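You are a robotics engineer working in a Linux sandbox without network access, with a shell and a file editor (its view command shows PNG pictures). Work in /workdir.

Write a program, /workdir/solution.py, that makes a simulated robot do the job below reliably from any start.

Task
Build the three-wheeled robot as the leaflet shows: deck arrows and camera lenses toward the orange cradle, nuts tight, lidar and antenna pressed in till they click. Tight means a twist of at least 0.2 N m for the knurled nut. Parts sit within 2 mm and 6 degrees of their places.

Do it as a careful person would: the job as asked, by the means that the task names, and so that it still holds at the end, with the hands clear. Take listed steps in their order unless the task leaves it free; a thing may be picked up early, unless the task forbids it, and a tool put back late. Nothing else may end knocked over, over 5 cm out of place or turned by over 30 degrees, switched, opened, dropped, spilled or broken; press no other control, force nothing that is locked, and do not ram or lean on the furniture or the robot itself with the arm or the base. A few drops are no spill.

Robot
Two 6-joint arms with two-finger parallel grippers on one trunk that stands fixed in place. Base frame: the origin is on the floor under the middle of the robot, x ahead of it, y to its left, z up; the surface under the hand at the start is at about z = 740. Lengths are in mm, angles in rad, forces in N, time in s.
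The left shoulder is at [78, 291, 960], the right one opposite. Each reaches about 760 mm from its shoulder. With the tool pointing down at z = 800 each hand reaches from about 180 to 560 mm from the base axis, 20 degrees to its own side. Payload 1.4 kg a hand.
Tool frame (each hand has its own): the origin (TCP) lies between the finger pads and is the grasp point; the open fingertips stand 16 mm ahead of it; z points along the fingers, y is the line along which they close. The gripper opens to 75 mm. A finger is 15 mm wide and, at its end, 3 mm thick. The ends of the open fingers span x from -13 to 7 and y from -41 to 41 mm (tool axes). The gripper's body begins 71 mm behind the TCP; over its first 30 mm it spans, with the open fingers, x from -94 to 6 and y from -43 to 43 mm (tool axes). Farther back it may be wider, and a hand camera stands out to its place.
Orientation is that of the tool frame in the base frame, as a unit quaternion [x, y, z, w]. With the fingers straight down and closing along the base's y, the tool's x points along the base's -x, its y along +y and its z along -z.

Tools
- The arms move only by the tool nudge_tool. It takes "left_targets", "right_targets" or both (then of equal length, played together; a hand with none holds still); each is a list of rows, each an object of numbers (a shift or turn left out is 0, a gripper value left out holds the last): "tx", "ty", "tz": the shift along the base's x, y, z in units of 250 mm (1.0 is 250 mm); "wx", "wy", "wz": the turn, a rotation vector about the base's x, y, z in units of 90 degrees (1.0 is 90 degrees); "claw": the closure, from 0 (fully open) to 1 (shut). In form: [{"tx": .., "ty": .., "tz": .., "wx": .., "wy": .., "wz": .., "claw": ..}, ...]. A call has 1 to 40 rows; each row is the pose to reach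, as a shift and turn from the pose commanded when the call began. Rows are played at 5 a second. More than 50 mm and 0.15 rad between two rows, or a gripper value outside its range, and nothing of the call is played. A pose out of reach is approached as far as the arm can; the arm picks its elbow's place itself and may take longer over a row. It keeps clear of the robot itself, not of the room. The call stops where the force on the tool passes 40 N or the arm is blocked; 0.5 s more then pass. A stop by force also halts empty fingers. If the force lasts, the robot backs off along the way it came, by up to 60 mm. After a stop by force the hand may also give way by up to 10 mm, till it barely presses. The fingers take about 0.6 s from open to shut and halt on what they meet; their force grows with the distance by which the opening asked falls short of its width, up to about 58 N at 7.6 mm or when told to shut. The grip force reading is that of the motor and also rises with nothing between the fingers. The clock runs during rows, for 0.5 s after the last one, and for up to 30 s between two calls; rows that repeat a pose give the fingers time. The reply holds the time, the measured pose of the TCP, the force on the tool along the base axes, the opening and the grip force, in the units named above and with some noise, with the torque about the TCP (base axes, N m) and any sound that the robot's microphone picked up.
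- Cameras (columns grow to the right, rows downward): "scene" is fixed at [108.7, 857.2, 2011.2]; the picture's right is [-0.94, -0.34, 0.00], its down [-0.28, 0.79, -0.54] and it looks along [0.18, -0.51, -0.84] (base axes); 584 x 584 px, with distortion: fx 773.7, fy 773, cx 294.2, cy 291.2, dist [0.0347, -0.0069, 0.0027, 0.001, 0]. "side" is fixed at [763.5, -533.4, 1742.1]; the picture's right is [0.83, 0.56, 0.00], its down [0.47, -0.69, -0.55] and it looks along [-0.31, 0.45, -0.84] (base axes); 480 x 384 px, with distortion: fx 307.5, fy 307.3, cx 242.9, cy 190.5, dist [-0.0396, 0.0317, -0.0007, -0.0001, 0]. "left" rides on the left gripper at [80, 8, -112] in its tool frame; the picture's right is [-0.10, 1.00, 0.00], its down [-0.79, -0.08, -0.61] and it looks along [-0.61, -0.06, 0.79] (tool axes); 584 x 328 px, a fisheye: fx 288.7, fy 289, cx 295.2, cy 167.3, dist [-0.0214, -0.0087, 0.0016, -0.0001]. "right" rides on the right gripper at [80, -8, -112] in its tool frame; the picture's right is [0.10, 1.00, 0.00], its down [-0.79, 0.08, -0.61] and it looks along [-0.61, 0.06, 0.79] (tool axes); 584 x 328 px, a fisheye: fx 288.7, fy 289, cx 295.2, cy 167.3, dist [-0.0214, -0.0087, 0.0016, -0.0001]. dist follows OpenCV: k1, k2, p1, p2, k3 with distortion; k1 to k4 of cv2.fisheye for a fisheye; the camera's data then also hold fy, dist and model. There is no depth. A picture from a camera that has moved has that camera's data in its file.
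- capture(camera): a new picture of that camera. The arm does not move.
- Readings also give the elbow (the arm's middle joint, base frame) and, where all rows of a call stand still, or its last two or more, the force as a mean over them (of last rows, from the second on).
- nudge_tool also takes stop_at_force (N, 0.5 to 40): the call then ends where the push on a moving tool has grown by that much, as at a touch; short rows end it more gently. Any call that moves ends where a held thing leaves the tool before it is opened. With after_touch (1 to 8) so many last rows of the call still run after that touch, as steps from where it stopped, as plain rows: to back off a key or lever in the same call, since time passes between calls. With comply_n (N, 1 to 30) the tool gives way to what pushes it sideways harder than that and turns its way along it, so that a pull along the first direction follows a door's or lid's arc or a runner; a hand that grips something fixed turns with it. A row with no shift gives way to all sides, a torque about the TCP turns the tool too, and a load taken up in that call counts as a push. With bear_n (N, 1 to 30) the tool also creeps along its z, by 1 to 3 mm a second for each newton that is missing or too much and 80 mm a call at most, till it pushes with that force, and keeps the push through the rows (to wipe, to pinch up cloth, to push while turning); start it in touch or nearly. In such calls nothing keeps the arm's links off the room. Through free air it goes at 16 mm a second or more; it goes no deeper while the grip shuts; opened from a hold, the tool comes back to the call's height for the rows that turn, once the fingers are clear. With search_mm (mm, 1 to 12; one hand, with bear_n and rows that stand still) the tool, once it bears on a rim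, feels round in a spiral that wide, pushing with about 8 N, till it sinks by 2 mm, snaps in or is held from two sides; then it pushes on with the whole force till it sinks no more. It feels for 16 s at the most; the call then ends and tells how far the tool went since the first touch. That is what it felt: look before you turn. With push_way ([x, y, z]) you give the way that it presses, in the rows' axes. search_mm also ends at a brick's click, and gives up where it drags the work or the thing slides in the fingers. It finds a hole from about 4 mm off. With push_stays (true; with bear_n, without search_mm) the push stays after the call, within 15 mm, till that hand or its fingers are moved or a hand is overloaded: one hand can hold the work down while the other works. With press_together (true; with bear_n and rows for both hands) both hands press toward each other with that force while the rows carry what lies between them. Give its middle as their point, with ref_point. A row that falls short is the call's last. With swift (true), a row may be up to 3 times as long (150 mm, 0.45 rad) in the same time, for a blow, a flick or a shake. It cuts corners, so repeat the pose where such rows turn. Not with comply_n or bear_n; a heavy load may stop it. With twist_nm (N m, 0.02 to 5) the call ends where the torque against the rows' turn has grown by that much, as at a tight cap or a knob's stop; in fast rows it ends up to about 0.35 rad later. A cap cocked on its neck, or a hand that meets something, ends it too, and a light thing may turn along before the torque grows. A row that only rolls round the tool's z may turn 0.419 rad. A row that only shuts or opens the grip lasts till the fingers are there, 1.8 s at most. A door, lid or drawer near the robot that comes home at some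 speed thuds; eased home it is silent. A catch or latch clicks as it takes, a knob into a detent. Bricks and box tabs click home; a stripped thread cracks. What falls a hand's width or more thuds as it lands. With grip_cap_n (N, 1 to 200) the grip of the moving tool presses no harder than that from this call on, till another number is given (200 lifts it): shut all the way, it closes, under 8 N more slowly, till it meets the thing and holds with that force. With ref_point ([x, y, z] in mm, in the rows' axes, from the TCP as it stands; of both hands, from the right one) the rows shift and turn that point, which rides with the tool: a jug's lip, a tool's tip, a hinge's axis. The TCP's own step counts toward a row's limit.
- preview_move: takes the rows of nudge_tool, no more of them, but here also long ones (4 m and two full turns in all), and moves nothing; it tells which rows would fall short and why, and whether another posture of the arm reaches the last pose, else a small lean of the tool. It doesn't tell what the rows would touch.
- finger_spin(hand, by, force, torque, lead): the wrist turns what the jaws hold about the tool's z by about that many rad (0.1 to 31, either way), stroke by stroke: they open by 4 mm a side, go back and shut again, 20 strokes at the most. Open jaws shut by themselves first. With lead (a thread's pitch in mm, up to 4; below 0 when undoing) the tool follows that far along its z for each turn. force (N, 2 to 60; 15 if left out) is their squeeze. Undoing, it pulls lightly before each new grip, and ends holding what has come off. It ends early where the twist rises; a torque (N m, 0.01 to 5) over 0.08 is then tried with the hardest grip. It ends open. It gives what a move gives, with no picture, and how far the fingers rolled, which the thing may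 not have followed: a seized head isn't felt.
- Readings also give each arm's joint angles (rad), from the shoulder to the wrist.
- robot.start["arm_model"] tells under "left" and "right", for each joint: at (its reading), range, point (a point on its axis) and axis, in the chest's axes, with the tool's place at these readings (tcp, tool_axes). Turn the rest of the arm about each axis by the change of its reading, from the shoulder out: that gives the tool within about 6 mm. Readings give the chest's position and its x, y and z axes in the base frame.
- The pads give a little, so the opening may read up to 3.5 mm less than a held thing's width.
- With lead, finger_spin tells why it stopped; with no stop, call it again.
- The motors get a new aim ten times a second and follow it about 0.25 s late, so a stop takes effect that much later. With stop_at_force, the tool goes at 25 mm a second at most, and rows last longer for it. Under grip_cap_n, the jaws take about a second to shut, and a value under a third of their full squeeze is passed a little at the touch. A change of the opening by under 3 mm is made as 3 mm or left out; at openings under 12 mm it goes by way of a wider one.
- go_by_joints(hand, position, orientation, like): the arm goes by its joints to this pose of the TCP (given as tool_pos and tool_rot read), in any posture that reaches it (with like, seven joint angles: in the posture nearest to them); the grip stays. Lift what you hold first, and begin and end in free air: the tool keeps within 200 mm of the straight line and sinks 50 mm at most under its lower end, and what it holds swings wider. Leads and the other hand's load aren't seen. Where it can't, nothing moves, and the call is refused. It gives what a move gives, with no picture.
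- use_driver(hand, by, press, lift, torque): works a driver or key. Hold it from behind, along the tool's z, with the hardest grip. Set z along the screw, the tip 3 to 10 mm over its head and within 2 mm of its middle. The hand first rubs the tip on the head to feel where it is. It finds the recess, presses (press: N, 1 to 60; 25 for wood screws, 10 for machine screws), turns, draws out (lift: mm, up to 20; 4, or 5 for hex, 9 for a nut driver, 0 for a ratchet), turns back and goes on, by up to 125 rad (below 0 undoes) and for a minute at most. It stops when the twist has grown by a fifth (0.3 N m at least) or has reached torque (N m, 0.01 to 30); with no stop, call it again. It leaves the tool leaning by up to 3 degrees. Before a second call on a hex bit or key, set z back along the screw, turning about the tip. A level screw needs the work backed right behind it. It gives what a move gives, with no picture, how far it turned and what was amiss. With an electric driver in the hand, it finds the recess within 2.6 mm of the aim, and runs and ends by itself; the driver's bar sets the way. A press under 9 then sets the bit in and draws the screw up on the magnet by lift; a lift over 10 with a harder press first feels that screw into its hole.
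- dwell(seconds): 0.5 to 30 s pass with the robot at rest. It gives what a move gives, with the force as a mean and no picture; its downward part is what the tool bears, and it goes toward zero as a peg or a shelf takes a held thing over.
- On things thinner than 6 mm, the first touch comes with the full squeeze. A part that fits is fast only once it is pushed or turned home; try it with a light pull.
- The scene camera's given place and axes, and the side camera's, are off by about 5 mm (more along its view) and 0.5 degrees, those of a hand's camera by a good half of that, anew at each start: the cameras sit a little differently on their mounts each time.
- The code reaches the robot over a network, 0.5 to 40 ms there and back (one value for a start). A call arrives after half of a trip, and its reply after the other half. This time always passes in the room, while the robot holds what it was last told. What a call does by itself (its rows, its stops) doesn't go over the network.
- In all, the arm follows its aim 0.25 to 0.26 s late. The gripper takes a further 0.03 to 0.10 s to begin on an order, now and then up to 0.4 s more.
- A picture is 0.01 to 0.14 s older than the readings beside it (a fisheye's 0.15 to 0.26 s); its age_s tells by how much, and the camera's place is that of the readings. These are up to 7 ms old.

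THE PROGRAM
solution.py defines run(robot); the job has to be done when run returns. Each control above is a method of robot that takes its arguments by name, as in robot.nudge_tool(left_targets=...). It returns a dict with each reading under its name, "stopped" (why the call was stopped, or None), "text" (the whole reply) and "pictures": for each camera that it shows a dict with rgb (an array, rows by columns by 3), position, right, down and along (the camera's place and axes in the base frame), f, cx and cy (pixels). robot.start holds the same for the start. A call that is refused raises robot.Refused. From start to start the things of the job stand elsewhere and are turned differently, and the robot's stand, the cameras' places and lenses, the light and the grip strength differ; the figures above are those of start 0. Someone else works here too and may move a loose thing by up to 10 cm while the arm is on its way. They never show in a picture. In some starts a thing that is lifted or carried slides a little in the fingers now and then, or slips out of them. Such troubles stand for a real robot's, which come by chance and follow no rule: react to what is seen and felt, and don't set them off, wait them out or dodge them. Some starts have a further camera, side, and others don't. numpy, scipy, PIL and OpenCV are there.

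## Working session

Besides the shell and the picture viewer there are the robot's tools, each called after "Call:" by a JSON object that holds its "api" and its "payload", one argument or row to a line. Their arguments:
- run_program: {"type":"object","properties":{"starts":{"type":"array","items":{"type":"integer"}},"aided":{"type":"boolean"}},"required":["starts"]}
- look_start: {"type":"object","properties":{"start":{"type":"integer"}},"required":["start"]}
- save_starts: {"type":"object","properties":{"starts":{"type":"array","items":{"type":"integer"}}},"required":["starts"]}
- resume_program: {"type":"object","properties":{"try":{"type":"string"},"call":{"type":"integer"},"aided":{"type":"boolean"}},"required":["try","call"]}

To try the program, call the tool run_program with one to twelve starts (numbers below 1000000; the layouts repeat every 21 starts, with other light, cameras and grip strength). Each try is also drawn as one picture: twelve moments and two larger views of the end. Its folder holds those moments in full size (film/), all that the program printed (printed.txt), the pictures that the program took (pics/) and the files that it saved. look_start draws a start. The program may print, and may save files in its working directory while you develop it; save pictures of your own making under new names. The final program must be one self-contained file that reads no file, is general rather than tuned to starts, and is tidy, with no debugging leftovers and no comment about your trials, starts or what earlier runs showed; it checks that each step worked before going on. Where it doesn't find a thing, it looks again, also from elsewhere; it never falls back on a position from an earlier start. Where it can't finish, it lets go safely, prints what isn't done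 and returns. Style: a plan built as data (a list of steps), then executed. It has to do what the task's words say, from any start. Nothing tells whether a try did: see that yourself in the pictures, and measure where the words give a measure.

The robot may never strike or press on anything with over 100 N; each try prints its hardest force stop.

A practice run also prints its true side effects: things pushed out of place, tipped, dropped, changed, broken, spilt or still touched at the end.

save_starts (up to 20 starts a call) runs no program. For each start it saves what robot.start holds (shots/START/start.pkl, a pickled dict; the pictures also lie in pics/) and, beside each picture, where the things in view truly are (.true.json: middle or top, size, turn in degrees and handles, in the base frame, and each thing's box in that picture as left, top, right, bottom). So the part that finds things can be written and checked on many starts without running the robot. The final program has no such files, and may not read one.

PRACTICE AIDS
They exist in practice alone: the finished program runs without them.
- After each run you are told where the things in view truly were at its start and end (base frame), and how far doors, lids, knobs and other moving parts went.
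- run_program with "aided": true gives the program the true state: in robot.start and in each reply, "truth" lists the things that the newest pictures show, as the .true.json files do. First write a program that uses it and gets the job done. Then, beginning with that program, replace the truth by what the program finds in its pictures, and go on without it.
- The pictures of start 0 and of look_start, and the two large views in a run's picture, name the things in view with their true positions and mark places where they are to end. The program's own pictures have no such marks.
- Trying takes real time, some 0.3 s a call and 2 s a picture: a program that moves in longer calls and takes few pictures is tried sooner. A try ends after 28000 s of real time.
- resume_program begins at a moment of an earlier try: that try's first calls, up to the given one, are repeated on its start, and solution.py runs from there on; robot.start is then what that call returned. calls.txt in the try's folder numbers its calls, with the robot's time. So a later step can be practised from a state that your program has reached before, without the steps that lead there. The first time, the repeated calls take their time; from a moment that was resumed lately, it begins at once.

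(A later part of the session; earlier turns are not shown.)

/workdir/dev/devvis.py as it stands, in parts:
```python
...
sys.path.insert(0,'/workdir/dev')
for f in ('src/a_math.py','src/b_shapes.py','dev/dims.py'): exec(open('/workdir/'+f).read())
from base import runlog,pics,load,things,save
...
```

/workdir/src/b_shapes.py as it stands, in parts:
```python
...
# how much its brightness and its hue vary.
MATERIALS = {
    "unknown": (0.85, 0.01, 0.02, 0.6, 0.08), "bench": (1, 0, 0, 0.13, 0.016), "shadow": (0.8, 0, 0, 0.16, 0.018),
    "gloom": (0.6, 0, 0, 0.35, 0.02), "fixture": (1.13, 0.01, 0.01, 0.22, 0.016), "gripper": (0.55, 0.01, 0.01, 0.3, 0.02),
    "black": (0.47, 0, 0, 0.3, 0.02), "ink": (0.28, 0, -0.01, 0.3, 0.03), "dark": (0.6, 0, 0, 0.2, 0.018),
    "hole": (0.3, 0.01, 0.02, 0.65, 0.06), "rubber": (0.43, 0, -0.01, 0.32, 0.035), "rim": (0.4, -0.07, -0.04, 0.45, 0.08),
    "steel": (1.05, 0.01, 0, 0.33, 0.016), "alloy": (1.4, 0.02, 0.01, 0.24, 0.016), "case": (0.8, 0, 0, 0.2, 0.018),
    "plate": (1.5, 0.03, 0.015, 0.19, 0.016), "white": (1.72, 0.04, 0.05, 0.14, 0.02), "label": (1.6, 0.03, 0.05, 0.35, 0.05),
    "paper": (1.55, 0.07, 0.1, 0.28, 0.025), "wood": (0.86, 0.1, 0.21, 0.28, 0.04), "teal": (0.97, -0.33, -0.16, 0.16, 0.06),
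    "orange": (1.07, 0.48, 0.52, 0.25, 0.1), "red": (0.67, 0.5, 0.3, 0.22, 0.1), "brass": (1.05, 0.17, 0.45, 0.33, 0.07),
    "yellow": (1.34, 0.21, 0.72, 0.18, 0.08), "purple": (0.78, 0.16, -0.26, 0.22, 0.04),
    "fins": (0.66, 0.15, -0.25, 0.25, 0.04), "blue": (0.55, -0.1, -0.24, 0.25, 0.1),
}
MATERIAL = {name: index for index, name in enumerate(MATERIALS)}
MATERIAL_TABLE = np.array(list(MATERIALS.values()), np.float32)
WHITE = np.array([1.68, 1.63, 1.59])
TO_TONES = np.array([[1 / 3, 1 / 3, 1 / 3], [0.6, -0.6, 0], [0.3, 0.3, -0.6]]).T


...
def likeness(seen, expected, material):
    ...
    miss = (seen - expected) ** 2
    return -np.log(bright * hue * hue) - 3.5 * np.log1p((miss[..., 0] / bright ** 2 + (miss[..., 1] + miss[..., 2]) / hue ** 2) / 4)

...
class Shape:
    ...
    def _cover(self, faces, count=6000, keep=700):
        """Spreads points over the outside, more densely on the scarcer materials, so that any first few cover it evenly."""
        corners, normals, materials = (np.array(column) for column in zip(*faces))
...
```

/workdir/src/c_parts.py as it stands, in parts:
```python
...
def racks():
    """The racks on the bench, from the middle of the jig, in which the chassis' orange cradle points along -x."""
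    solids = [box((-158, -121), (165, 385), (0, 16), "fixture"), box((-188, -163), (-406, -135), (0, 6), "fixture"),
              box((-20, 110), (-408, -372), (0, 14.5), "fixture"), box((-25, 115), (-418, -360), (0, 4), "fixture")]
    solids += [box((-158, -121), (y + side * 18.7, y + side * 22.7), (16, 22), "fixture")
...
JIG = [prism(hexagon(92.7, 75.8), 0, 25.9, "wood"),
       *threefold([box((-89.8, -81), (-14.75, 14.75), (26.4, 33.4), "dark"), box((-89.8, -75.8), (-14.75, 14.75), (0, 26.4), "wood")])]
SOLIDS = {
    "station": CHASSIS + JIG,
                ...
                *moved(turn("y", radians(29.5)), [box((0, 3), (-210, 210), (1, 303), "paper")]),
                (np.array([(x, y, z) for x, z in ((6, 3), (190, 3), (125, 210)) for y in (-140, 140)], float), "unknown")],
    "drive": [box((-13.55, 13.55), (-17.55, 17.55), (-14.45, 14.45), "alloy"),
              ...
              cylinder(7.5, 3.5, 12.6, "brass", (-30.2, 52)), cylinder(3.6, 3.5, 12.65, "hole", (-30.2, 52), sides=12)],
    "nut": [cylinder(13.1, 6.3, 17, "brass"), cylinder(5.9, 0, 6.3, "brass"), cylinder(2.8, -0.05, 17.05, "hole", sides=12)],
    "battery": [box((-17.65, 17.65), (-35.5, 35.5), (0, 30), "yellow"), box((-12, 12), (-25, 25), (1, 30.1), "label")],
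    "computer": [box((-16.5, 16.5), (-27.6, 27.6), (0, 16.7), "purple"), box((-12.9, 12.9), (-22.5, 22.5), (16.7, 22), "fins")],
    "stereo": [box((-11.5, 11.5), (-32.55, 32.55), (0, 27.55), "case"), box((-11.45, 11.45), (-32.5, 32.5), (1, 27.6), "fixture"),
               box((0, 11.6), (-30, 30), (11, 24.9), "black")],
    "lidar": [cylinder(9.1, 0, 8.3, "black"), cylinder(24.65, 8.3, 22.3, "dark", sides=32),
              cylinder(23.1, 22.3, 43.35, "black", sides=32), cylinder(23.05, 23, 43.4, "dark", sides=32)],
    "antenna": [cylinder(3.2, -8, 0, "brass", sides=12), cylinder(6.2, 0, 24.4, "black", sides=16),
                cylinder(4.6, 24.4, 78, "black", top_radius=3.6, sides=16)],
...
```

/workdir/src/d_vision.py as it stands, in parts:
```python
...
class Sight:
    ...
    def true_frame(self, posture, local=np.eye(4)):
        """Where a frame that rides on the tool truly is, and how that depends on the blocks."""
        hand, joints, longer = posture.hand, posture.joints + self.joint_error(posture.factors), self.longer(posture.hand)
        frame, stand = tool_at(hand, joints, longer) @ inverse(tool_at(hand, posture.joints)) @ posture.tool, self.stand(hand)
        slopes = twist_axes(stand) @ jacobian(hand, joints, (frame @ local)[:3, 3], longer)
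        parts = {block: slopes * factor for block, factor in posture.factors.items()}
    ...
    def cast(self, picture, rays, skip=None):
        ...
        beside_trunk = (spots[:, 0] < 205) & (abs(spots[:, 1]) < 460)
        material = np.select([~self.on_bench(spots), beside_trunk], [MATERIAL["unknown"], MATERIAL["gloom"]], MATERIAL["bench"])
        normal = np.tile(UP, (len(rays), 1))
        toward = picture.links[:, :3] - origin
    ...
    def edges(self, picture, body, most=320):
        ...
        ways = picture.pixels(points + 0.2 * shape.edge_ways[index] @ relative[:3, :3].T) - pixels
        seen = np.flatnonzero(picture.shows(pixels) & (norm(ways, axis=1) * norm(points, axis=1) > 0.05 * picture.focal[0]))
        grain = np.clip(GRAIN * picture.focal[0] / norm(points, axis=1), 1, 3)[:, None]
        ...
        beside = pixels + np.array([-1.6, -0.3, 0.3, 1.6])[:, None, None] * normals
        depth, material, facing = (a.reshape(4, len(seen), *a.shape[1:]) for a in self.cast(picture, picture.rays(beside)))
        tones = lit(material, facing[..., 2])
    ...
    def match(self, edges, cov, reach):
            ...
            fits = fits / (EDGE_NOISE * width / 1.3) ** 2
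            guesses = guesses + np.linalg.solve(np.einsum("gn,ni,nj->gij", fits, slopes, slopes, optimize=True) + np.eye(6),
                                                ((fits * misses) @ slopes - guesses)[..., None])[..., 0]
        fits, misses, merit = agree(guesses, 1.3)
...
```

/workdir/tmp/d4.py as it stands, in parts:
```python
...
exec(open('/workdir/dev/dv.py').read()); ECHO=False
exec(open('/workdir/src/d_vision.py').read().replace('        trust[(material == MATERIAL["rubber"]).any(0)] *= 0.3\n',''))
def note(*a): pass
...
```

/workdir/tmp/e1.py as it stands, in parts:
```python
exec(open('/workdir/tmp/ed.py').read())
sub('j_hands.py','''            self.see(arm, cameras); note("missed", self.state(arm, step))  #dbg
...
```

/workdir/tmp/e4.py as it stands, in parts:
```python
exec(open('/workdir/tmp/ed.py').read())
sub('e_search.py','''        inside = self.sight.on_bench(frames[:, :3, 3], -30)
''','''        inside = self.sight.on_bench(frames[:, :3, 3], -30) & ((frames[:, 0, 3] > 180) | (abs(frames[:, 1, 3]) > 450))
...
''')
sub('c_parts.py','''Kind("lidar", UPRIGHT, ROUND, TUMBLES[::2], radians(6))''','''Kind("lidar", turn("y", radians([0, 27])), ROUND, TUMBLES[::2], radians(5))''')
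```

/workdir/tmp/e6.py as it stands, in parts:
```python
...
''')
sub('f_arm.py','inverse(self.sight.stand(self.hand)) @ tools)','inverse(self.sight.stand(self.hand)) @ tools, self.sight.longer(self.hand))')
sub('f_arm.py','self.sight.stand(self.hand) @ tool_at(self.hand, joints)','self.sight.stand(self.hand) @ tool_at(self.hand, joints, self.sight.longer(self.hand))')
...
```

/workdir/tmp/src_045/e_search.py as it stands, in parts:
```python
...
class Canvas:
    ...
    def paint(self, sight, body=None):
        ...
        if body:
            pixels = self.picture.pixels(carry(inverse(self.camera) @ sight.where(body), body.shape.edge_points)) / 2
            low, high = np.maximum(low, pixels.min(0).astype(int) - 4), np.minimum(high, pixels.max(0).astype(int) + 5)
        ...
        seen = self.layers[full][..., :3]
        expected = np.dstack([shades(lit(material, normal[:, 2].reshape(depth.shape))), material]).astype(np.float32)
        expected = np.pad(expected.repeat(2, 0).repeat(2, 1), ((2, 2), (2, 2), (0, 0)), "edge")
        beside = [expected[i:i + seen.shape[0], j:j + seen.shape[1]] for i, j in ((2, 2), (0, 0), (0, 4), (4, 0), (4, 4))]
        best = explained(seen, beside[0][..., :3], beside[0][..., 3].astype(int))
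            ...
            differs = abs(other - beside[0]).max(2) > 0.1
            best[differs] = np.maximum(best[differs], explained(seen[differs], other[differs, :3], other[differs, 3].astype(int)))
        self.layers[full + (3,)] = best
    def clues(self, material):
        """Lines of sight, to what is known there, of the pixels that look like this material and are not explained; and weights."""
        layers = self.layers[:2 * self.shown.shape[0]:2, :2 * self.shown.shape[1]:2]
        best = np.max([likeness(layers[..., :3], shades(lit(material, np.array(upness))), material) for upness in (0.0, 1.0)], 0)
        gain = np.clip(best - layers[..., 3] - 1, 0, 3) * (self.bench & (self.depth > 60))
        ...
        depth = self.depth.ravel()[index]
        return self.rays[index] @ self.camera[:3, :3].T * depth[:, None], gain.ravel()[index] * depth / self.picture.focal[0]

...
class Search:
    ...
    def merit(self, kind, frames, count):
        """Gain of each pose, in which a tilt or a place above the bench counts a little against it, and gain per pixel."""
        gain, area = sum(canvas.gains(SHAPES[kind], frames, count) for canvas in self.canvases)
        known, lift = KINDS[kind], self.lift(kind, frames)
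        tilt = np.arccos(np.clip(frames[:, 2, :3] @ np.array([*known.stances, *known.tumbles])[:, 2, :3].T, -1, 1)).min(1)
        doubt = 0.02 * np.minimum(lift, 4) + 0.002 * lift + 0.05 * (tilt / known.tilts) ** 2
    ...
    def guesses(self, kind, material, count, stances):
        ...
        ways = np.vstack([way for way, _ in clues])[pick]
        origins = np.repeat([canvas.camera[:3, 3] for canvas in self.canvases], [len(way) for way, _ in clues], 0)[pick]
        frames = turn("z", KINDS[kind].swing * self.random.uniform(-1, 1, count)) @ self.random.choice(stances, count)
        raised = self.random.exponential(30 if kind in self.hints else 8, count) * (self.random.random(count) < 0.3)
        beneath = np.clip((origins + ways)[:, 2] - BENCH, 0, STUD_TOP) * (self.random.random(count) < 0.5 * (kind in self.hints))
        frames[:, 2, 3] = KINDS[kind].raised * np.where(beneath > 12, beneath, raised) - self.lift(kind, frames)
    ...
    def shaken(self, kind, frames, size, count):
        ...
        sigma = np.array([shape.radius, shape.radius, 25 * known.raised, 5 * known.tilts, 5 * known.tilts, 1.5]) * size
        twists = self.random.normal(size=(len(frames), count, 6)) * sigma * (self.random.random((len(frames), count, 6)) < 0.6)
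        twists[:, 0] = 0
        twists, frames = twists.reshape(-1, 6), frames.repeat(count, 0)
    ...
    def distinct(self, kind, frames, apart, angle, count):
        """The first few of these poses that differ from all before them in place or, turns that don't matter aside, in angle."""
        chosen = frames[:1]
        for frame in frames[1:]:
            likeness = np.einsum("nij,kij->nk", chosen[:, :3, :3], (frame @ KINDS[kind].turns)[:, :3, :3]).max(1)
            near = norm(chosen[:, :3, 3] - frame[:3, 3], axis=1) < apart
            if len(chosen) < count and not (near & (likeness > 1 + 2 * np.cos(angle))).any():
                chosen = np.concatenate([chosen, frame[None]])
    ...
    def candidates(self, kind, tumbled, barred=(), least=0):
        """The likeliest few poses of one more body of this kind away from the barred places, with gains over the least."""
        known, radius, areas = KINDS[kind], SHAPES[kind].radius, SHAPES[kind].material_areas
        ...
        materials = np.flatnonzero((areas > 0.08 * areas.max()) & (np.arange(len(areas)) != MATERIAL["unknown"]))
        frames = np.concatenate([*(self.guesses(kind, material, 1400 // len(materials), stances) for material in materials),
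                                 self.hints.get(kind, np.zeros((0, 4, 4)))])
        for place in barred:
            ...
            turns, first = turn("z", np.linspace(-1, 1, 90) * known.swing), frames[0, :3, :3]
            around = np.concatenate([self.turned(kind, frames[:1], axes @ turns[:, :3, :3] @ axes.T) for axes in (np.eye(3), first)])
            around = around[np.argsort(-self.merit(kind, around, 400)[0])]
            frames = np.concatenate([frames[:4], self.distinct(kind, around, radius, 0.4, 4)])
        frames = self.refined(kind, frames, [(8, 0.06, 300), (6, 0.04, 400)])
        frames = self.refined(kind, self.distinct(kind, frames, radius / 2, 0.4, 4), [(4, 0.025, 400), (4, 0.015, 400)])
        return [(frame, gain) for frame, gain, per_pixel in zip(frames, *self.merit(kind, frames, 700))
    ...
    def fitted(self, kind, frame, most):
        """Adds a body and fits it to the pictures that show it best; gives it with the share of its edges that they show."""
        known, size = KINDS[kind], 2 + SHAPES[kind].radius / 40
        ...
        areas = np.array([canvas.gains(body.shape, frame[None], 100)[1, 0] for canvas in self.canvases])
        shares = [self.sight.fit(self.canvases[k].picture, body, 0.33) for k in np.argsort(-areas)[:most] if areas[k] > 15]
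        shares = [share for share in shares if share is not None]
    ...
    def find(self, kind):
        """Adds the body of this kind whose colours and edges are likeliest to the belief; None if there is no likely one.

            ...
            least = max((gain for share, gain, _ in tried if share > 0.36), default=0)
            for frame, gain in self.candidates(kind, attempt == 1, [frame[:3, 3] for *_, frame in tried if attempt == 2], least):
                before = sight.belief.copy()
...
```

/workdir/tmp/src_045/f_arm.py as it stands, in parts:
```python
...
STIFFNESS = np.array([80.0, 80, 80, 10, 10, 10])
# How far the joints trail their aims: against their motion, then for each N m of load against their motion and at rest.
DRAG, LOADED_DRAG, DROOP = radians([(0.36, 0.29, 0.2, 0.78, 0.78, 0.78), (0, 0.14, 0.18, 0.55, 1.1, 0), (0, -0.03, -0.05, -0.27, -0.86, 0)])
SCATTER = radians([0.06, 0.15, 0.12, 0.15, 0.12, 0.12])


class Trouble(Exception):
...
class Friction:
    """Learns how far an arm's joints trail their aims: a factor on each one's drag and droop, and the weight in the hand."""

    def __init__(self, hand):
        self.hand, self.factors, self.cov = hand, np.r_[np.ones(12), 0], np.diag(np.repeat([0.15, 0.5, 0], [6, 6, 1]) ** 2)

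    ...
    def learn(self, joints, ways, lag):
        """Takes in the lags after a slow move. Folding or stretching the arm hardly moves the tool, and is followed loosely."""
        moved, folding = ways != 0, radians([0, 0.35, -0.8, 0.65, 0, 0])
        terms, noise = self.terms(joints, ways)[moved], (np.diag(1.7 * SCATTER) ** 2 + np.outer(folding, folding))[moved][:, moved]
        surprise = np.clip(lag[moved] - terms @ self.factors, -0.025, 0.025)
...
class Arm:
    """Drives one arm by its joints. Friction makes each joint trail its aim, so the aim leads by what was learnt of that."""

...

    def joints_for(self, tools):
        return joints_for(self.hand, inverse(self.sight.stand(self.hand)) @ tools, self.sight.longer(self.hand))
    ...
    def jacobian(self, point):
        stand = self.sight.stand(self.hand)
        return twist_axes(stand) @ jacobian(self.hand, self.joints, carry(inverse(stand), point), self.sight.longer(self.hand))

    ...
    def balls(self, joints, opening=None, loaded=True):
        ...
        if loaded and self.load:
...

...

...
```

```bash
cd /workdir && cat > tmp/wrap1.py <<'E'
exec(open('tmp/ed.py').read())
between('b_shapes.py','MATERIALS = {','MATERIAL = {','''MATERIALS = {
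    "unknown": (0.85, 0.01, 0.02, 0.6, 0.08), "bench": (1, 0, 0, 0.13, 0.016),
    "shadow": (0.8, 0, 0, 0.16, 0.018), "gloom": (0.6, 0, 0, 0.35, 0.02),
    "fixture": (1.13, 0.01, 0.01, 0.22, 0.016), "gripper": (0.55, 0.01, 0.01, 0.3, 0.02),
    "black": (0.47, 0, 0, 0.3, 0.02), "ink": (0.28, 0, -0.01, 0.3, 0.03),
    "dark": (0.6, 0, 0, 0.2, 0.018), "hole": (0.3, 0.01, 0.02, 0.65, 0.06),
    "rubber": (0.43, 0, -0.01, 0.32, 0.035), "rim": (0.4, -0.07, -0.04, 0.45, 0.08),
    "steel": (1.05, 0.01, 0, 0.33, 0.016), "alloy": (1.4, 0.02, 0.01, 0.24, 0.016),
    "case": (0.8, 0, 0, 0.2, 0.018), "plate": (1.5, 0.03, 0.015, 0.19, 0.016),
    "white": (1.72, 0.04, 0.05, 0.14, 0.02), "label": (1.6, 0.03, 0.05, 0.35, 0.05),
    "paper": (1.55, 0.07, 0.1, 0.28, 0.025), "wood": (0.86, 0.1, 0.21, 0.28, 0.04),
    "teal": (0.97, -0.33, -0.16, 0.16, 0.06), "orange": (1.07, 0.48, 0.52, 0.25, 0.1),
    "red": (0.67, 0.5, 0.3, 0.22, 0.1), "brass": (1.05, 0.17, 0.45, 0.33, 0.07),
    "yellow": (1.34, 0.21, 0.72, 0.18, 0.08), "purple": (0.78, 0.16, -0.26, 0.22, 0.04),
    "fins": (0.66, 0.15, -0.25, 0.25, 0.04), "blue": (0.55, -0.1, -0.24, 0.25, 0.1),
}
''')
sub('b_shapes.py','''    return -np.log(bright * hue * hue) - 3.5 * np.log1p((miss[..., 0] / bright ** 2 + (miss[..., 1] + miss[..., 2]) / hue ** 2) / 4)''',
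'''    miss = miss[..., 0] / bright ** 2 + (miss[..., 1] + miss[..., 2]) / hue ** 2
    return -np.log(bright * hue * hue) - 3.5 * np.log1p(miss / 4)''')
sub('b_shapes.py','"""Spreads points over the outside, more densely on the scarcer materials, so that any first few cover it evenly."""','"""Spreads points over the outside, more densely on scarce materials, so that any first few cover it evenly."""')
sub('c_parts.py','''       *threefold([box((-89.8, -81), (-14.75, 14.75), (26.4, 33.4), "dark"), box((-89.8, -75.8), (-14.75, 14.75), (0, 26.4), "wood")])]''',
'''       *threefold([box((-89.8, -81), (-14.75, 14.75), (26.4, 33.4), "dark"),
                   box((-89.8, -75.8), (-14.75, 14.75), (0, 26.4), "wood")])]''')
sub('c_parts.py','''                (np.array([(x, y, z) for x, z in ((6, 3), (190, 3), (125, 210)) for y in (-140, 140)], float), "unknown")],''',
'''                (np.array([(x, y, z) for x, z in ((6, 3), (190, 3), (125, 210)) for y in (-140.0, 140.0)]), "unknown")],''')
between('c_parts.py','    "nut": [cylinder','    "lidar": [cyl','''    "nut": [cylinder(13.1, 6.3, 17, "brass"), cylinder(5.9, 0, 6.3, "brass"),
            cylinder(2.8, -0.05, 17.05, "hole", sides=12)],
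    "battery": [box((-17.65, 17.65), (-35.5, 35.5), (0, 30), "yellow"), box((-12, 12), (-25, 25), (1, 30.1), "label")],
    "computer": [box((-16.5, 16.5), (-27.6, 27.6), (0, 16.7), "purple"),
                 box((-12.9, 12.9), (-22.5, 22.5), (16.7, 22), "fins")],
    "stereo": [box((-11.5, 11.5), (-32.55, 32.55), (0, 27.55), "case"),
               box((-11.45, 11.45), (-32.5, 32.5), (1, 27.6), "fixture"), box((0, 11.6), (-30, 30), (11, 24.9), "black")],
'''.replace('''"fixture"), box((0, 11.6)''','''"fixture"),
               box((0, 11.6)'''))
sub('d_vision.py','''        hand, joints, longer = posture.hand, posture.joints + self.joint_error(posture.factors), self.longer(posture.hand)
        frame, stand = tool_at(hand, joints, longer) @ inverse(tool_at(hand, posture.joints)) @ posture.tool, self.stand(hand)
''','''        hand, joints = posture.hand, posture.joints + self.joint_error(posture.factors)
        longer, stand = self.longer(hand), self.stand(hand)
        frame = tool_at(hand, joints, longer) @ inverse(tool_at(hand, posture.joints)) @ posture.tool
''')
sub('d_vision.py','''        material = np.select([~self.on_bench(spots), beside_trunk], [MATERIAL["unknown"], MATERIAL["gloom"]], MATERIAL["bench"])''',
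'''        material = np.select([~self.on_bench(spots), beside_trunk], [MATERIAL["unknown"], MATERIAL["gloom"]],
                             MATERIAL["bench"])''')
sub('d_vision.py','''        seen = np.flatnonzero(picture.shows(pixels) & (norm(ways, axis=1) * norm(points, axis=1) > 0.05 * picture.focal[0]))''',
'''        across = norm(ways, axis=1) * norm(points, axis=1) > 0.05 * picture.focal[0]
        seen = np.flatnonzero(picture.shows(pixels) & across)''')
sub('d_vision.py','''        depth, material, facing = (a.reshape(4, len(seen), *a.shape[1:]) for a in self.cast(picture, picture.rays(beside)))''',
'''        hits = self.cast(picture, picture.rays(beside))
        depth, material, facing = (column.reshape(4, len(seen), *column.shape[1:]) for column in hits)''')
sub('d_vision.py','''            guesses = guesses + np.linalg.solve(np.einsum("gn,ni,nj->gij", fits, slopes, slopes, optimize=True) + np.eye(6),
                                                ((fits * misses) @ slopes - guesses)[..., None])[..., 0]''',
'''            curvature = np.einsum("gn,ni,nj->gij", fits, slopes, slopes, optimize=True) + np.eye(6)
            guesses = guesses + np.linalg.solve(curvature, ((fits * misses) @ slopes - guesses)[..., None])[..., 0]''')
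# search
sub('e_search.py','''        expected = np.dstack([shades(lit(material, normal[:, 2].reshape(depth.shape))), material]).astype(np.float32)''','''        expected = np.dstack([shades(lit(material, normal[:, 2].reshape(depth.shape))), material]).astype(np.float32)''')
sub('e_search.py','''        beside = [expected[i:i + seen.shape[0], j:j + seen.shape[1]] for i, j in ((2, 2), (0, 0), (0, 4), (4, 0), (4, 4))]''',
'''        beside = [expected[i:, j:][:seen.shape[0], :seen.shape[1]] for i, j in ((2, 2), (0, 0), (0, 4), (4, 0), (4, 4))]''')
sub('e_search.py','''            best[differs] = np.maximum(best[differs], explained(seen[differs], other[differs, :3], other[differs, 3].astype(int)))''',
'''            rival = explained(seen[differs], other[differs, :3], other[differs, 3].astype(int))
            best[differs] = np.maximum(best[differs], rival)''')
sub('e_search.py','"""Lines of sight, to what is known there, of the pixels that look like this material and are not explained; and weights."""','"""Lines of sight of the unexplained pixels that look like this material, and their weights."""')
sub('e_search.py','''        best = np.max([likeness(layers[..., :3], shades(lit(material, np.array(upness))), material) for upness in (0.0, 1.0)], 0)''',
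'''        best = np.max([likeness(layers[..., :3], shade, material) for shade in shades(lit(material, np.arange(2)))], 0)''')
sub('e_search.py','''        return self.rays[index] @ self.camera[:3, :3].T * depth[:, None], gain.ravel()[index] * depth / self.picture.focal[0]''',
'''        lines = self.rays[index] @ self.camera[:3, :3].T * depth[:, None]
        return lines, gain.ravel()[index] * depth / self.picture.focal[0]''')
sub('e_search.py','"""Gain of each pose, in which a tilt or a place above the bench counts a little against it, and gain per pixel."""','"""Gain of each pose, less a little for a tilt or a place above the bench, and its gain per pixel."""')
sub('e_search.py','''        tilt = np.arccos(np.clip(frames[:, 2, :3] @ np.array([*known.stances, *known.tumbles])[:, 2, :3].T, -1, 1)).min(1)''',
'''        ups = np.array([*known.stances, *known.tumbles])[:, 2, :3]
        tilt = np.arccos(np.clip(frames[:, 2, :3] @ ups.T, -1, 1)).min(1)''')
sub('e_search.py','''        beneath = np.clip((origins + ways)[:, 2] - BENCH, 0, STUD_TOP) * (self.random.random(count) < 0.5 * (kind in self.hints))''',
'''        on_top = self.random.random(count) < 0.5 * (kind in self.hints)
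        beneath = np.clip((origins + ways)[:, 2] - BENCH, 0, STUD_TOP) * on_top''')
sub('e_search.py','''        twists = self.random.normal(size=(len(frames), count, 6)) * sigma * (self.random.random((len(frames), count, 6)) < 0.6)''',
'''        twists = self.random.normal(size=(len(frames), count, 6)) * sigma
        twists *= self.random.random(twists.shape) < 0.6''')
sub('e_search.py','"""The first few of these poses that differ from all before them in place or, turns that don\'t matter aside, in angle."""','"""The first few of these poses that differ from all before them in place or in a turn that matters."""')
sub('e_search.py','''            likeness = np.einsum("nij,kij->nk"''','''            traces = np.einsum("nij,kij->nk"''')
sub('e_search.py','(near & (likeness > 1','(near & (traces > 1')
sub('e_search.py','"""The likeliest few poses of one more body of this kind away from the barred places, with gains over the least."""','"""The likeliest few poses of one more body of this kind, away from the barred places, with their gains."""')
sub('e_search.py','''        frames = np.concatenate([*(self.guesses(kind, material, 1400 // len(materials), stances) for material in materials),
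                                 self.hints.get(kind, np.zeros((0, 4, 4)))])''','''        guesses = [self.guesses(kind, material, 1400 // len(materials), stances) for material in materials]
        frames = np.concatenate([*guesses, self.hints.get(kind, np.zeros((0, 4, 4)))])''')
sub('e_search.py','''            around = np.concatenate([self.turned(kind, frames[:1], axes @ turns[:, :3, :3] @ axes.T) for axes in (np.eye(3), first)])''',
'''            around = np.concatenate([self.turned(kind, frames[:1], axes @ turns[:, :3, :3] @ axes.T)
                                     for axes in (np.eye(3), first)])''')
sub('e_search.py','''        frames = self.refined(kind, self.distinct(kind, frames, radius / 2, 0.4, 4), [(4, 0.025, 400), (4, 0.015, 400)])''','''        frames = self.refined(kind, self.distinct(kind, frames, radius / 2, 0.4, 4), [(4, 0.025, 400), (4, 0.015, 400)])''')
sub('e_search.py','"""Adds a body and fits it to the pictures that show it best; gives it with the share of its edges that they show."""','"""Adds a body and fits it to the pictures that show it best; gives it with the share of its edges found."""')
sub('e_search.py','''        shares = [self.sight.fit(self.canvases[k].picture, body, 0.33) for k in np.argsort(-areas)[:most] if areas[k] > 15]''',
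'''        pictures = [self.canvases[k].picture for k in np.argsort(-areas)[:most] if areas[k] > 15]
        shares = [self.sight.fit(picture, body, 0.33) for picture in pictures]''')
sub('e_search.py','"""Adds the body of this kind whose colours and edges are likeliest to the belief; None if there is no likely one.','"""Adds the likeliest body of this kind, by colours and edges, to the belief; None if there is no likely one.')
sub('e_search.py','''            for frame, gain in self.candidates(kind, attempt == 1, [frame[:3, 3] for *_, frame in tried if attempt == 2], least):''',
'''            barred = [frame[:3, 3] for *_, frame in tried if attempt == 2]
            for frame, gain in self.candidates(kind, attempt == 1, barred, least):''')
sub('e_search.py','''            pixels = self.picture.pixels(carry(inverse(self.camera) @ sight.where(body), body.shape.edge_points)) / 2''','''            pixels = self.picture.pixels(carry(inverse(self.camera) @ sight.where(body), body.shape.edge_points)) / 2''')
sub('e_search.py','''        origins = np.repeat([canvas.camera[:3, 3] for canvas in self.canvases], [len(way) for way, _ in clues], 0)[pick]''','''        origins = np.repeat([canvas.camera[:3, 3] for canvas in self.canvases], [len(way) for way, _ in clues], 0)[pick]''')
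# arm
between('f_arm.py','# How far the joints trail','SCATTER =','''# How far the joints trail their aims: against their motion, then for each N m of load against their motion and at rest.
DRAG = radians([0.36, 0.29, 0.2, 0.78, 0.78, 0.78])
LOADED_DRAG = radians([0, 0.14, 0.18, 0.55, 1.1, 0])
DROOP = radians([0, -0.03, -0.05, -0.27, -0.86, 0])
''')
sub('f_arm.py','"""Learns how far an arm\'s joints trail their aims: a factor on each one\'s drag and droop, and the weight in the hand."""','"""Learns how far an arm\'s joints trail their aims: factors on drag and droop, and the weight in the hand."""')
sub('f_arm.py','''        self.hand, self.factors, self.cov = hand, np.r_[np.ones(12), 0], np.diag(np.repeat([0.15, 0.5, 0], [6, 6, 1]) ** 2)''',
'''        self.hand, self.factors = hand, np.r_[np.ones(12), 0]
        self.cov = np.diag(np.repeat([0.15, 0.5, 0], [6, 6, 1]) ** 2)''')
sub('f_arm.py','"""Takes in the lags after a slow move. Folding or stretching the arm hardly moves the tool, and is followed loosely."""','"""Takes in the lags after a slow move. Folding the arm hardly moves the tool, and is followed loosely."""')
sub('f_arm.py','''        terms, noise = self.terms(joints, ways)[moved], (np.diag(1.7 * SCATTER) ** 2 + np.outer(folding, folding))[moved][:, moved]''',
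'''        terms = self.terms(joints, ways)[moved]
        noise = (np.diag(1.7 * SCATTER) ** 2 + np.outer(folding, folding))[moved][:, moved]''')
sub('f_arm.py','"""Drives one arm by its joints. Friction makes each joint trail its aim, so the aim leads by what was learnt of that."""','"""Drives one arm by its joints. Friction makes each joint trail its aim, so the aim leads by as much."""')
sub('f_arm.py','''        stand = self.sight.stand(self.hand)
        return twist_axes(stand) @ jacobian(self.hand, self.joints, carry(inverse(stand), point), self.sight.longer(self.hand))''',
'''        stand, longer = self.sight.stand(self.hand), self.sight.longer(self.hand)
        return twist_axes(stand) @ jacobian(self.hand, self.joints, carry(inverse(stand), point), longer)''')
sub('f_arm.py','''            skin = carry(self.sight.belief.values[self.load], self.load.shape.skin[:int(20 + 2 * self.load.shape.radius)])''',
'''            shape = self.load.shape
            skin = carry(self.sight.belief.values[self.load], shape.skin[:int(20 + 2 * shape.radius)])''')
sub('f_arm.py','"""Plays rows of aims, and the openings that are given by row. A stop puts the aims of both arms where these are."""','"""Plays rows of aims, and the openings given by row. A stop puts the aims of both arms where the arms are."""')
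sub('f_arm.py','"""Plays these aims, with as many rows between them as the pace (mm a row) asks for. The fingers move from half way on."""','"""Plays these aims at this pace, in mm a row. The fingers move from half way on."""')
sub('f_arm.py','"""Sets the fingers and goes on from the path\'s first posture at one a row. It aims wide of the bends, which the arm cuts."""','"""Sets the fingers and goes along the path at a posture a row, aiming wide of the bends that the arm cuts."""')
sub('f_arm.py','''        self.follow(path[reached] if reached.all() else [*path[reached], self.joints - (0, height / 500, 0, 0, 0, 0)], pace)''',
'''        by_shoulder = [] if reached.all() else [self.joints - (0, height / 500, 0, 0, 0, 0)]
        self.follow([*path[reached], *by_shoulder], pace)''')
sub('f_arm.py','''            for chosen in (list(chosen) for count in range(len(usable)) for chosen in itertools.combinations(usable, count + 1)):
''','''            subsets = (itertools.combinations(usable, count + 1) for count in range(len(usable)))
            for chosen in map(list, itertools.chain(*subsets)):
''')
sub('f_arm.py','''            reply, aim = self.rig.reply, self.reading
            with suppress(self.rig.robot.Refused):
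                self.rig.take_in(self.rig.robot.go_by_joints(hand=self.hand, position=list(reply[self.hand + "_tool_pos"]),
                                                             orientation=list(reply[self.hand + "_tool_rot"]),
                                                             like=list(reply[self.hand + "_joint angles"])))
''','''            robot, aim = self.rig.robot, self.reading
            place, rotation, angles = (list(self.read(name)) for name in ("tool_pos", "tool_rot", "joint angles"))
            with suppress(robot.Refused):
                self.rig.take_in(robot.go_by_joints(hand=self.hand, position=place, orientation=rotation, like=angles))
''')
sub('f_arm.py','''    def joints_for(self, tools):''','''    def read(self, name):
        return self.rig.reply[f"{self.hand}_{name}"]

    def joints_for(self, tools):''')
sub('g_space.py','"""The least gap at each posture. The robot guards its trunk by the aims that it is given, so these keep off it too."""','"""The least gap at each posture. The robot guards its trunk by the aims, so these keep off it too."""')
sub('g_space.py','''        ways += [[start + (aside, -0.1, 0, 0, 0, 0), drawn_in(start, 0.7) + (aside, 0, 0, 0, 0, 0), raised(goal, 100)] for aside in (-0.25, 0.25)]
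        ways += [[raised(start, random.uniform(0, 120)), drawn_in((start + goal) / 2, random.random()) + random.normal(0, 0.3, 6),
''','''        ways += [[start + (aside, -0.1, 0, 0, 0, 0), drawn_in(start, 0.7) + (aside, 0, 0, 0, 0, 0), raised(goal, 100)]
                 for aside in (-0.25, 0.25)]
        ways += [[raised(start, random.uniform(0, 120)),
                  drawn_in((start + goal) / 2, random.random()) + random.normal(0, 0.3, 6),
''')
sub('g_space.py','''        cost += sum(3 * (ways @ other) ** 2 for other in unlike) + (0 if roll is None else 4 * (postures[:, 5] - roll) ** 2)''',
'''        cost += sum(3 * (ways @ other) ** 2 for other in unlike)
        cost += 0 if roll is None else 4 * (postures[:, 5] - roll) ** 2''')
E
python tmp/wrap1.py && grep -n '.\{121,\}' src/*.py | grep -v '#dbg$' | cut -c1-200
```

```text
src/h_eyes.py:100:                picture = self.look(arm, carry(sight.where(self.chassis), (0, 0, 40)), 270, 340, slope, roll=radians(roll))
src/h_eyes.py:113:                target = carry(self.sight.station, (x, -SIDE[arm.hand] * y, 0)) + self.sight.random.normal(size=3) * (20, 20, 0)
src/h_eyes.py:137:        """Fits the loose parts that are near in the picture, and looks for those that are gone; tells whether none was."""
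src/h_eyes.py:186:            seen = picture.shows(pixels) & (sight.cast(picture, unit(points).reshape(-1, 3))[0].reshape(depth.shape) > depth - 2)
src/i_grasps.py:11:PAWS = np.array([turn("y", np.pi - lean) @ turn("z", side * np.pi / 2) @ shift(-1, side * (PAW_OPENING / 2 + 2.5), -15.5)
src/i_grasps.py:44:            face = np.array([(x, 0, z) for x in np.arange(-half_x, half_x + 0.1, 1.5) for z in np.arange(-half_z, half_z + 0.1, 0.5)])
src/i_grasps.py:46:            anchors = [(0, 0, z) for z in heights] + [(x, 0, half_z / 2) for x in (5 - half_x, half_x - 5) if half_x > 15]
src/i_grasps.py:111:                for height, width in itertools.product(rise * np.linspace(0, 1, 3 + int(rise / 40)) ** 1.5, set(widths)):
src/i_grasps.py:115:                        found = space.clearance(arm.joints_for(backed(tools[chunk], height)), min(width + 7, OPEN), loaded=False)
src/i_grasps.py:125:            side = max(SIDES, key=lambda side: side[2, :3] @ frame[2, :3] - np.ptp(body.shape.corners @ side[2, :3]) / 100)
src/i_grasps.py:133:        places = np.mgrid[215:620:13, -600:600:13, BENCH:BENCH + 1].reshape(3, -1).T + np.r_[sight.random.uniform(0, 13, 2), 0]
src/i_grasps.py:135:            places[:80] = carry(sight.station, DECK_RACKS.repeat(40, 0) + sight.random.uniform(-1, 1, (80, 3)) * (28, 24, 0))
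src/i_grasps.py:164:        chosen = np.unique([np.argsort(rank)[:150] for rank in (*ranks, (picks.min(1) + puts.min(1)).min(0) + grasps.costs)])
src/i_grasps.py:197:        """A long and easy clockwise turn of the nut, in which no joint with play turns back; the whim makes it another one."""
src/i_grasps.py:202:                                               (NUT_LIFT, NUT_FREE - 6, 8, 100), (NUT_LIFT, NUT_FREE - 6, HOVER + 8, 8)))
src/i_grasps.py:208:            start, whole, downs = (sliding_window_view(part, count + 1, 1) for part in (np.minimum(starts, 30), costs, entries))
src/i_grasps.py:219:        gap = min(Space(arm, skip=[body]).clearance(postures, NUT_FREE + more, loaded=False).min() for more in (0, 4, 8))
src/i_grasps.py:224:        """The arm, a pinch that bites past the part's nearer flank however askew, its width, and a free way to drag it nearer."""
src/i_grasps.py:228:        for heading, bite, height in itertools.product(turn("z", radians(np.arange(-90, 91, 6))), (5, 7, 9, 12, 16), heights):
src/i_grasps.py:236:        costs = self.costs(body, UPRIGHT, tools, widths, stretch=2)[:, 0] + 120 / bites + (np.maximum(widths - 52, 0) / 7) ** 2
src/i_grasps.py:245:        return arm, inverse(frame) @ tools[best], widths[best], ways[(costs + np.minimum(efforts, 100).mean(1)).argmin()]
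src/i_grasps.py:264:                     if body.shape.distance(carry(inverse(frame), [spot - 3 * UP - 7 * out])) < 0.5] or [np.r_[middle[:2], top]]
src/i_grasps.py:265:            for spot, heading in itertools.product(spots, turn("z", np.arctan2(out[1], out[0]) + radians([-12, 0, 12]))):
src/i_grasps.py:269:                    gaps = np.nan_to_num(space.clearance(postures.reshape(-1, 6), PAW_OPENING), nan=GRAZE).reshape(len(ways), -1).min(1)
src/i_grasps.py:270:                    total = costs + arm.strain(postures).max(1) + np.where(gaps > 0, np.maximum(14 - gaps, 0) ** 2 / 8, np.inf)
src/i_grasps.py:283:            costs = self.costs(body, frames, grasp[None], np.array([arm.opening]), careful=careful)[HANDS.index(arm.hand), :, 0]
src/j_hands.py:3:WEIGHTS = {"drive": 1.4, "battery": 1.2, "lower": 0.9, "upper": 0.8, "lidar": 0.8, "computer": 0.5, "stereo": 0.5, "nut": 0.4}
src/j_hands.py:20:FEET = {"drive": (outline(13.5, 17.5, -14.5), 3.6), "battery": (outline(17.6, 35.5), 3.6), "computer": (outline(16.5, 27.6), 3.2),
src/j_hands.py:56:        postures, space = arm.joints_for(np.array([backed(tool, height) for height in (0, 12, 25)])), Space(arm, skip=[body])
src/j_hands.py:85:        arm.settle(goal(), np.diag(1 / np.array([2.5, 2.5, 2.2, 0.05, 0.07, 0.05])) @ twist_axes(goal()).T, 3, touching=True)
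src/j_hands.py:174:        """All frames at which the part may be let go, and what each costs for each arm, which feels its way in outward."""
src/j_hands.py:176:        against = [[40 * max(arm.outward(seat[:3, 3]) @ self.wheel_way(step) - 0.55, 0)] for arm in self.rig.arms.values()]
src/j_hands.py:189:        """The pose of the tool that holds the part square over its seat, this far up, but for a twist about its foot."""
src/j_hands.py:191:        return self.tool_for(body, twisted(shift(z=height) @ seat, twist_at(self.sight.where(body)[:3, 3] - foot) @ twist))
src/j_hands.py:212:        """Brings the other hand's camera to where it sees the seat from another side; gives the cameras to look with."""
src/j_hands.py:213:        other, target = self.rig.other(arm), carry(self.seat_frame(step), (0, 0, step.entry + SHAPES[step.kind].corners[:, 2].min()))
src/j_hands.py:249:                if np.isfinite(arm.strain(arm.joints_for(self.aligned(body, step, level, np.r_[3 * out, share * lean])))):
src/j_hands.py:251:            return self.aligned(body, step, height, np.r_[ahead * out + wheel * max(2 - ahead * out @ wheel, 0), share * lean])
src/j_hands.py:262:        weights = np.vstack([np.r_[np.cross(UP, out), 0, 0, 0] / 2, np.r_[0, 0, 0, out] / 0.025, np.r_[0, 0, 0, UP] * span / 0.45])
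src/j_hands.py:272:        """Rubs the part from side to side under a light push, and outward, till it sinks this deep under the level it rides on."""
src/j_hands.py:297:            arm.send([aim + (-1) ** count * swing * across + (-1) ** (count // 2) * radians(2) * about * (not aloft)], pace=4)
src/j_hands.py:357:        """Takes the part off the walls of its pocket, in which it has some play, and presses it home if it sits tight."""
src/j_hands.py:365:            weights = np.diag(1 / np.array([1.2, 1.2, 2.5, 0.04, 0.04, 0.04])) @ twist_at(self.foot(body, step) - arm.tool[:3, 3])
src/j_hands.py:399:        """Turns the nut down stroke by stroke with a light grip, near the end bit by bit, and tightens it once it bears."""
src/j_hands.py:479:            shares = [(sight.fit(pictures[k], body, 0.3), areas[k] ** 0.5) for k in np.argsort(-areas) if areas[k] > 170]
src/j_hands.py:481:            return sight.belief, np.average(shares, weights=weights), self.miss(body, step) + np.r_[height * UP, 0, 0, 0]
src/j_hands.py:489:            (snug, share, miss), (loose, best, far) = (trial(prior, doubt) for doubt in (SNUG, (1 + looks) ** 2 * LOOSE))
```

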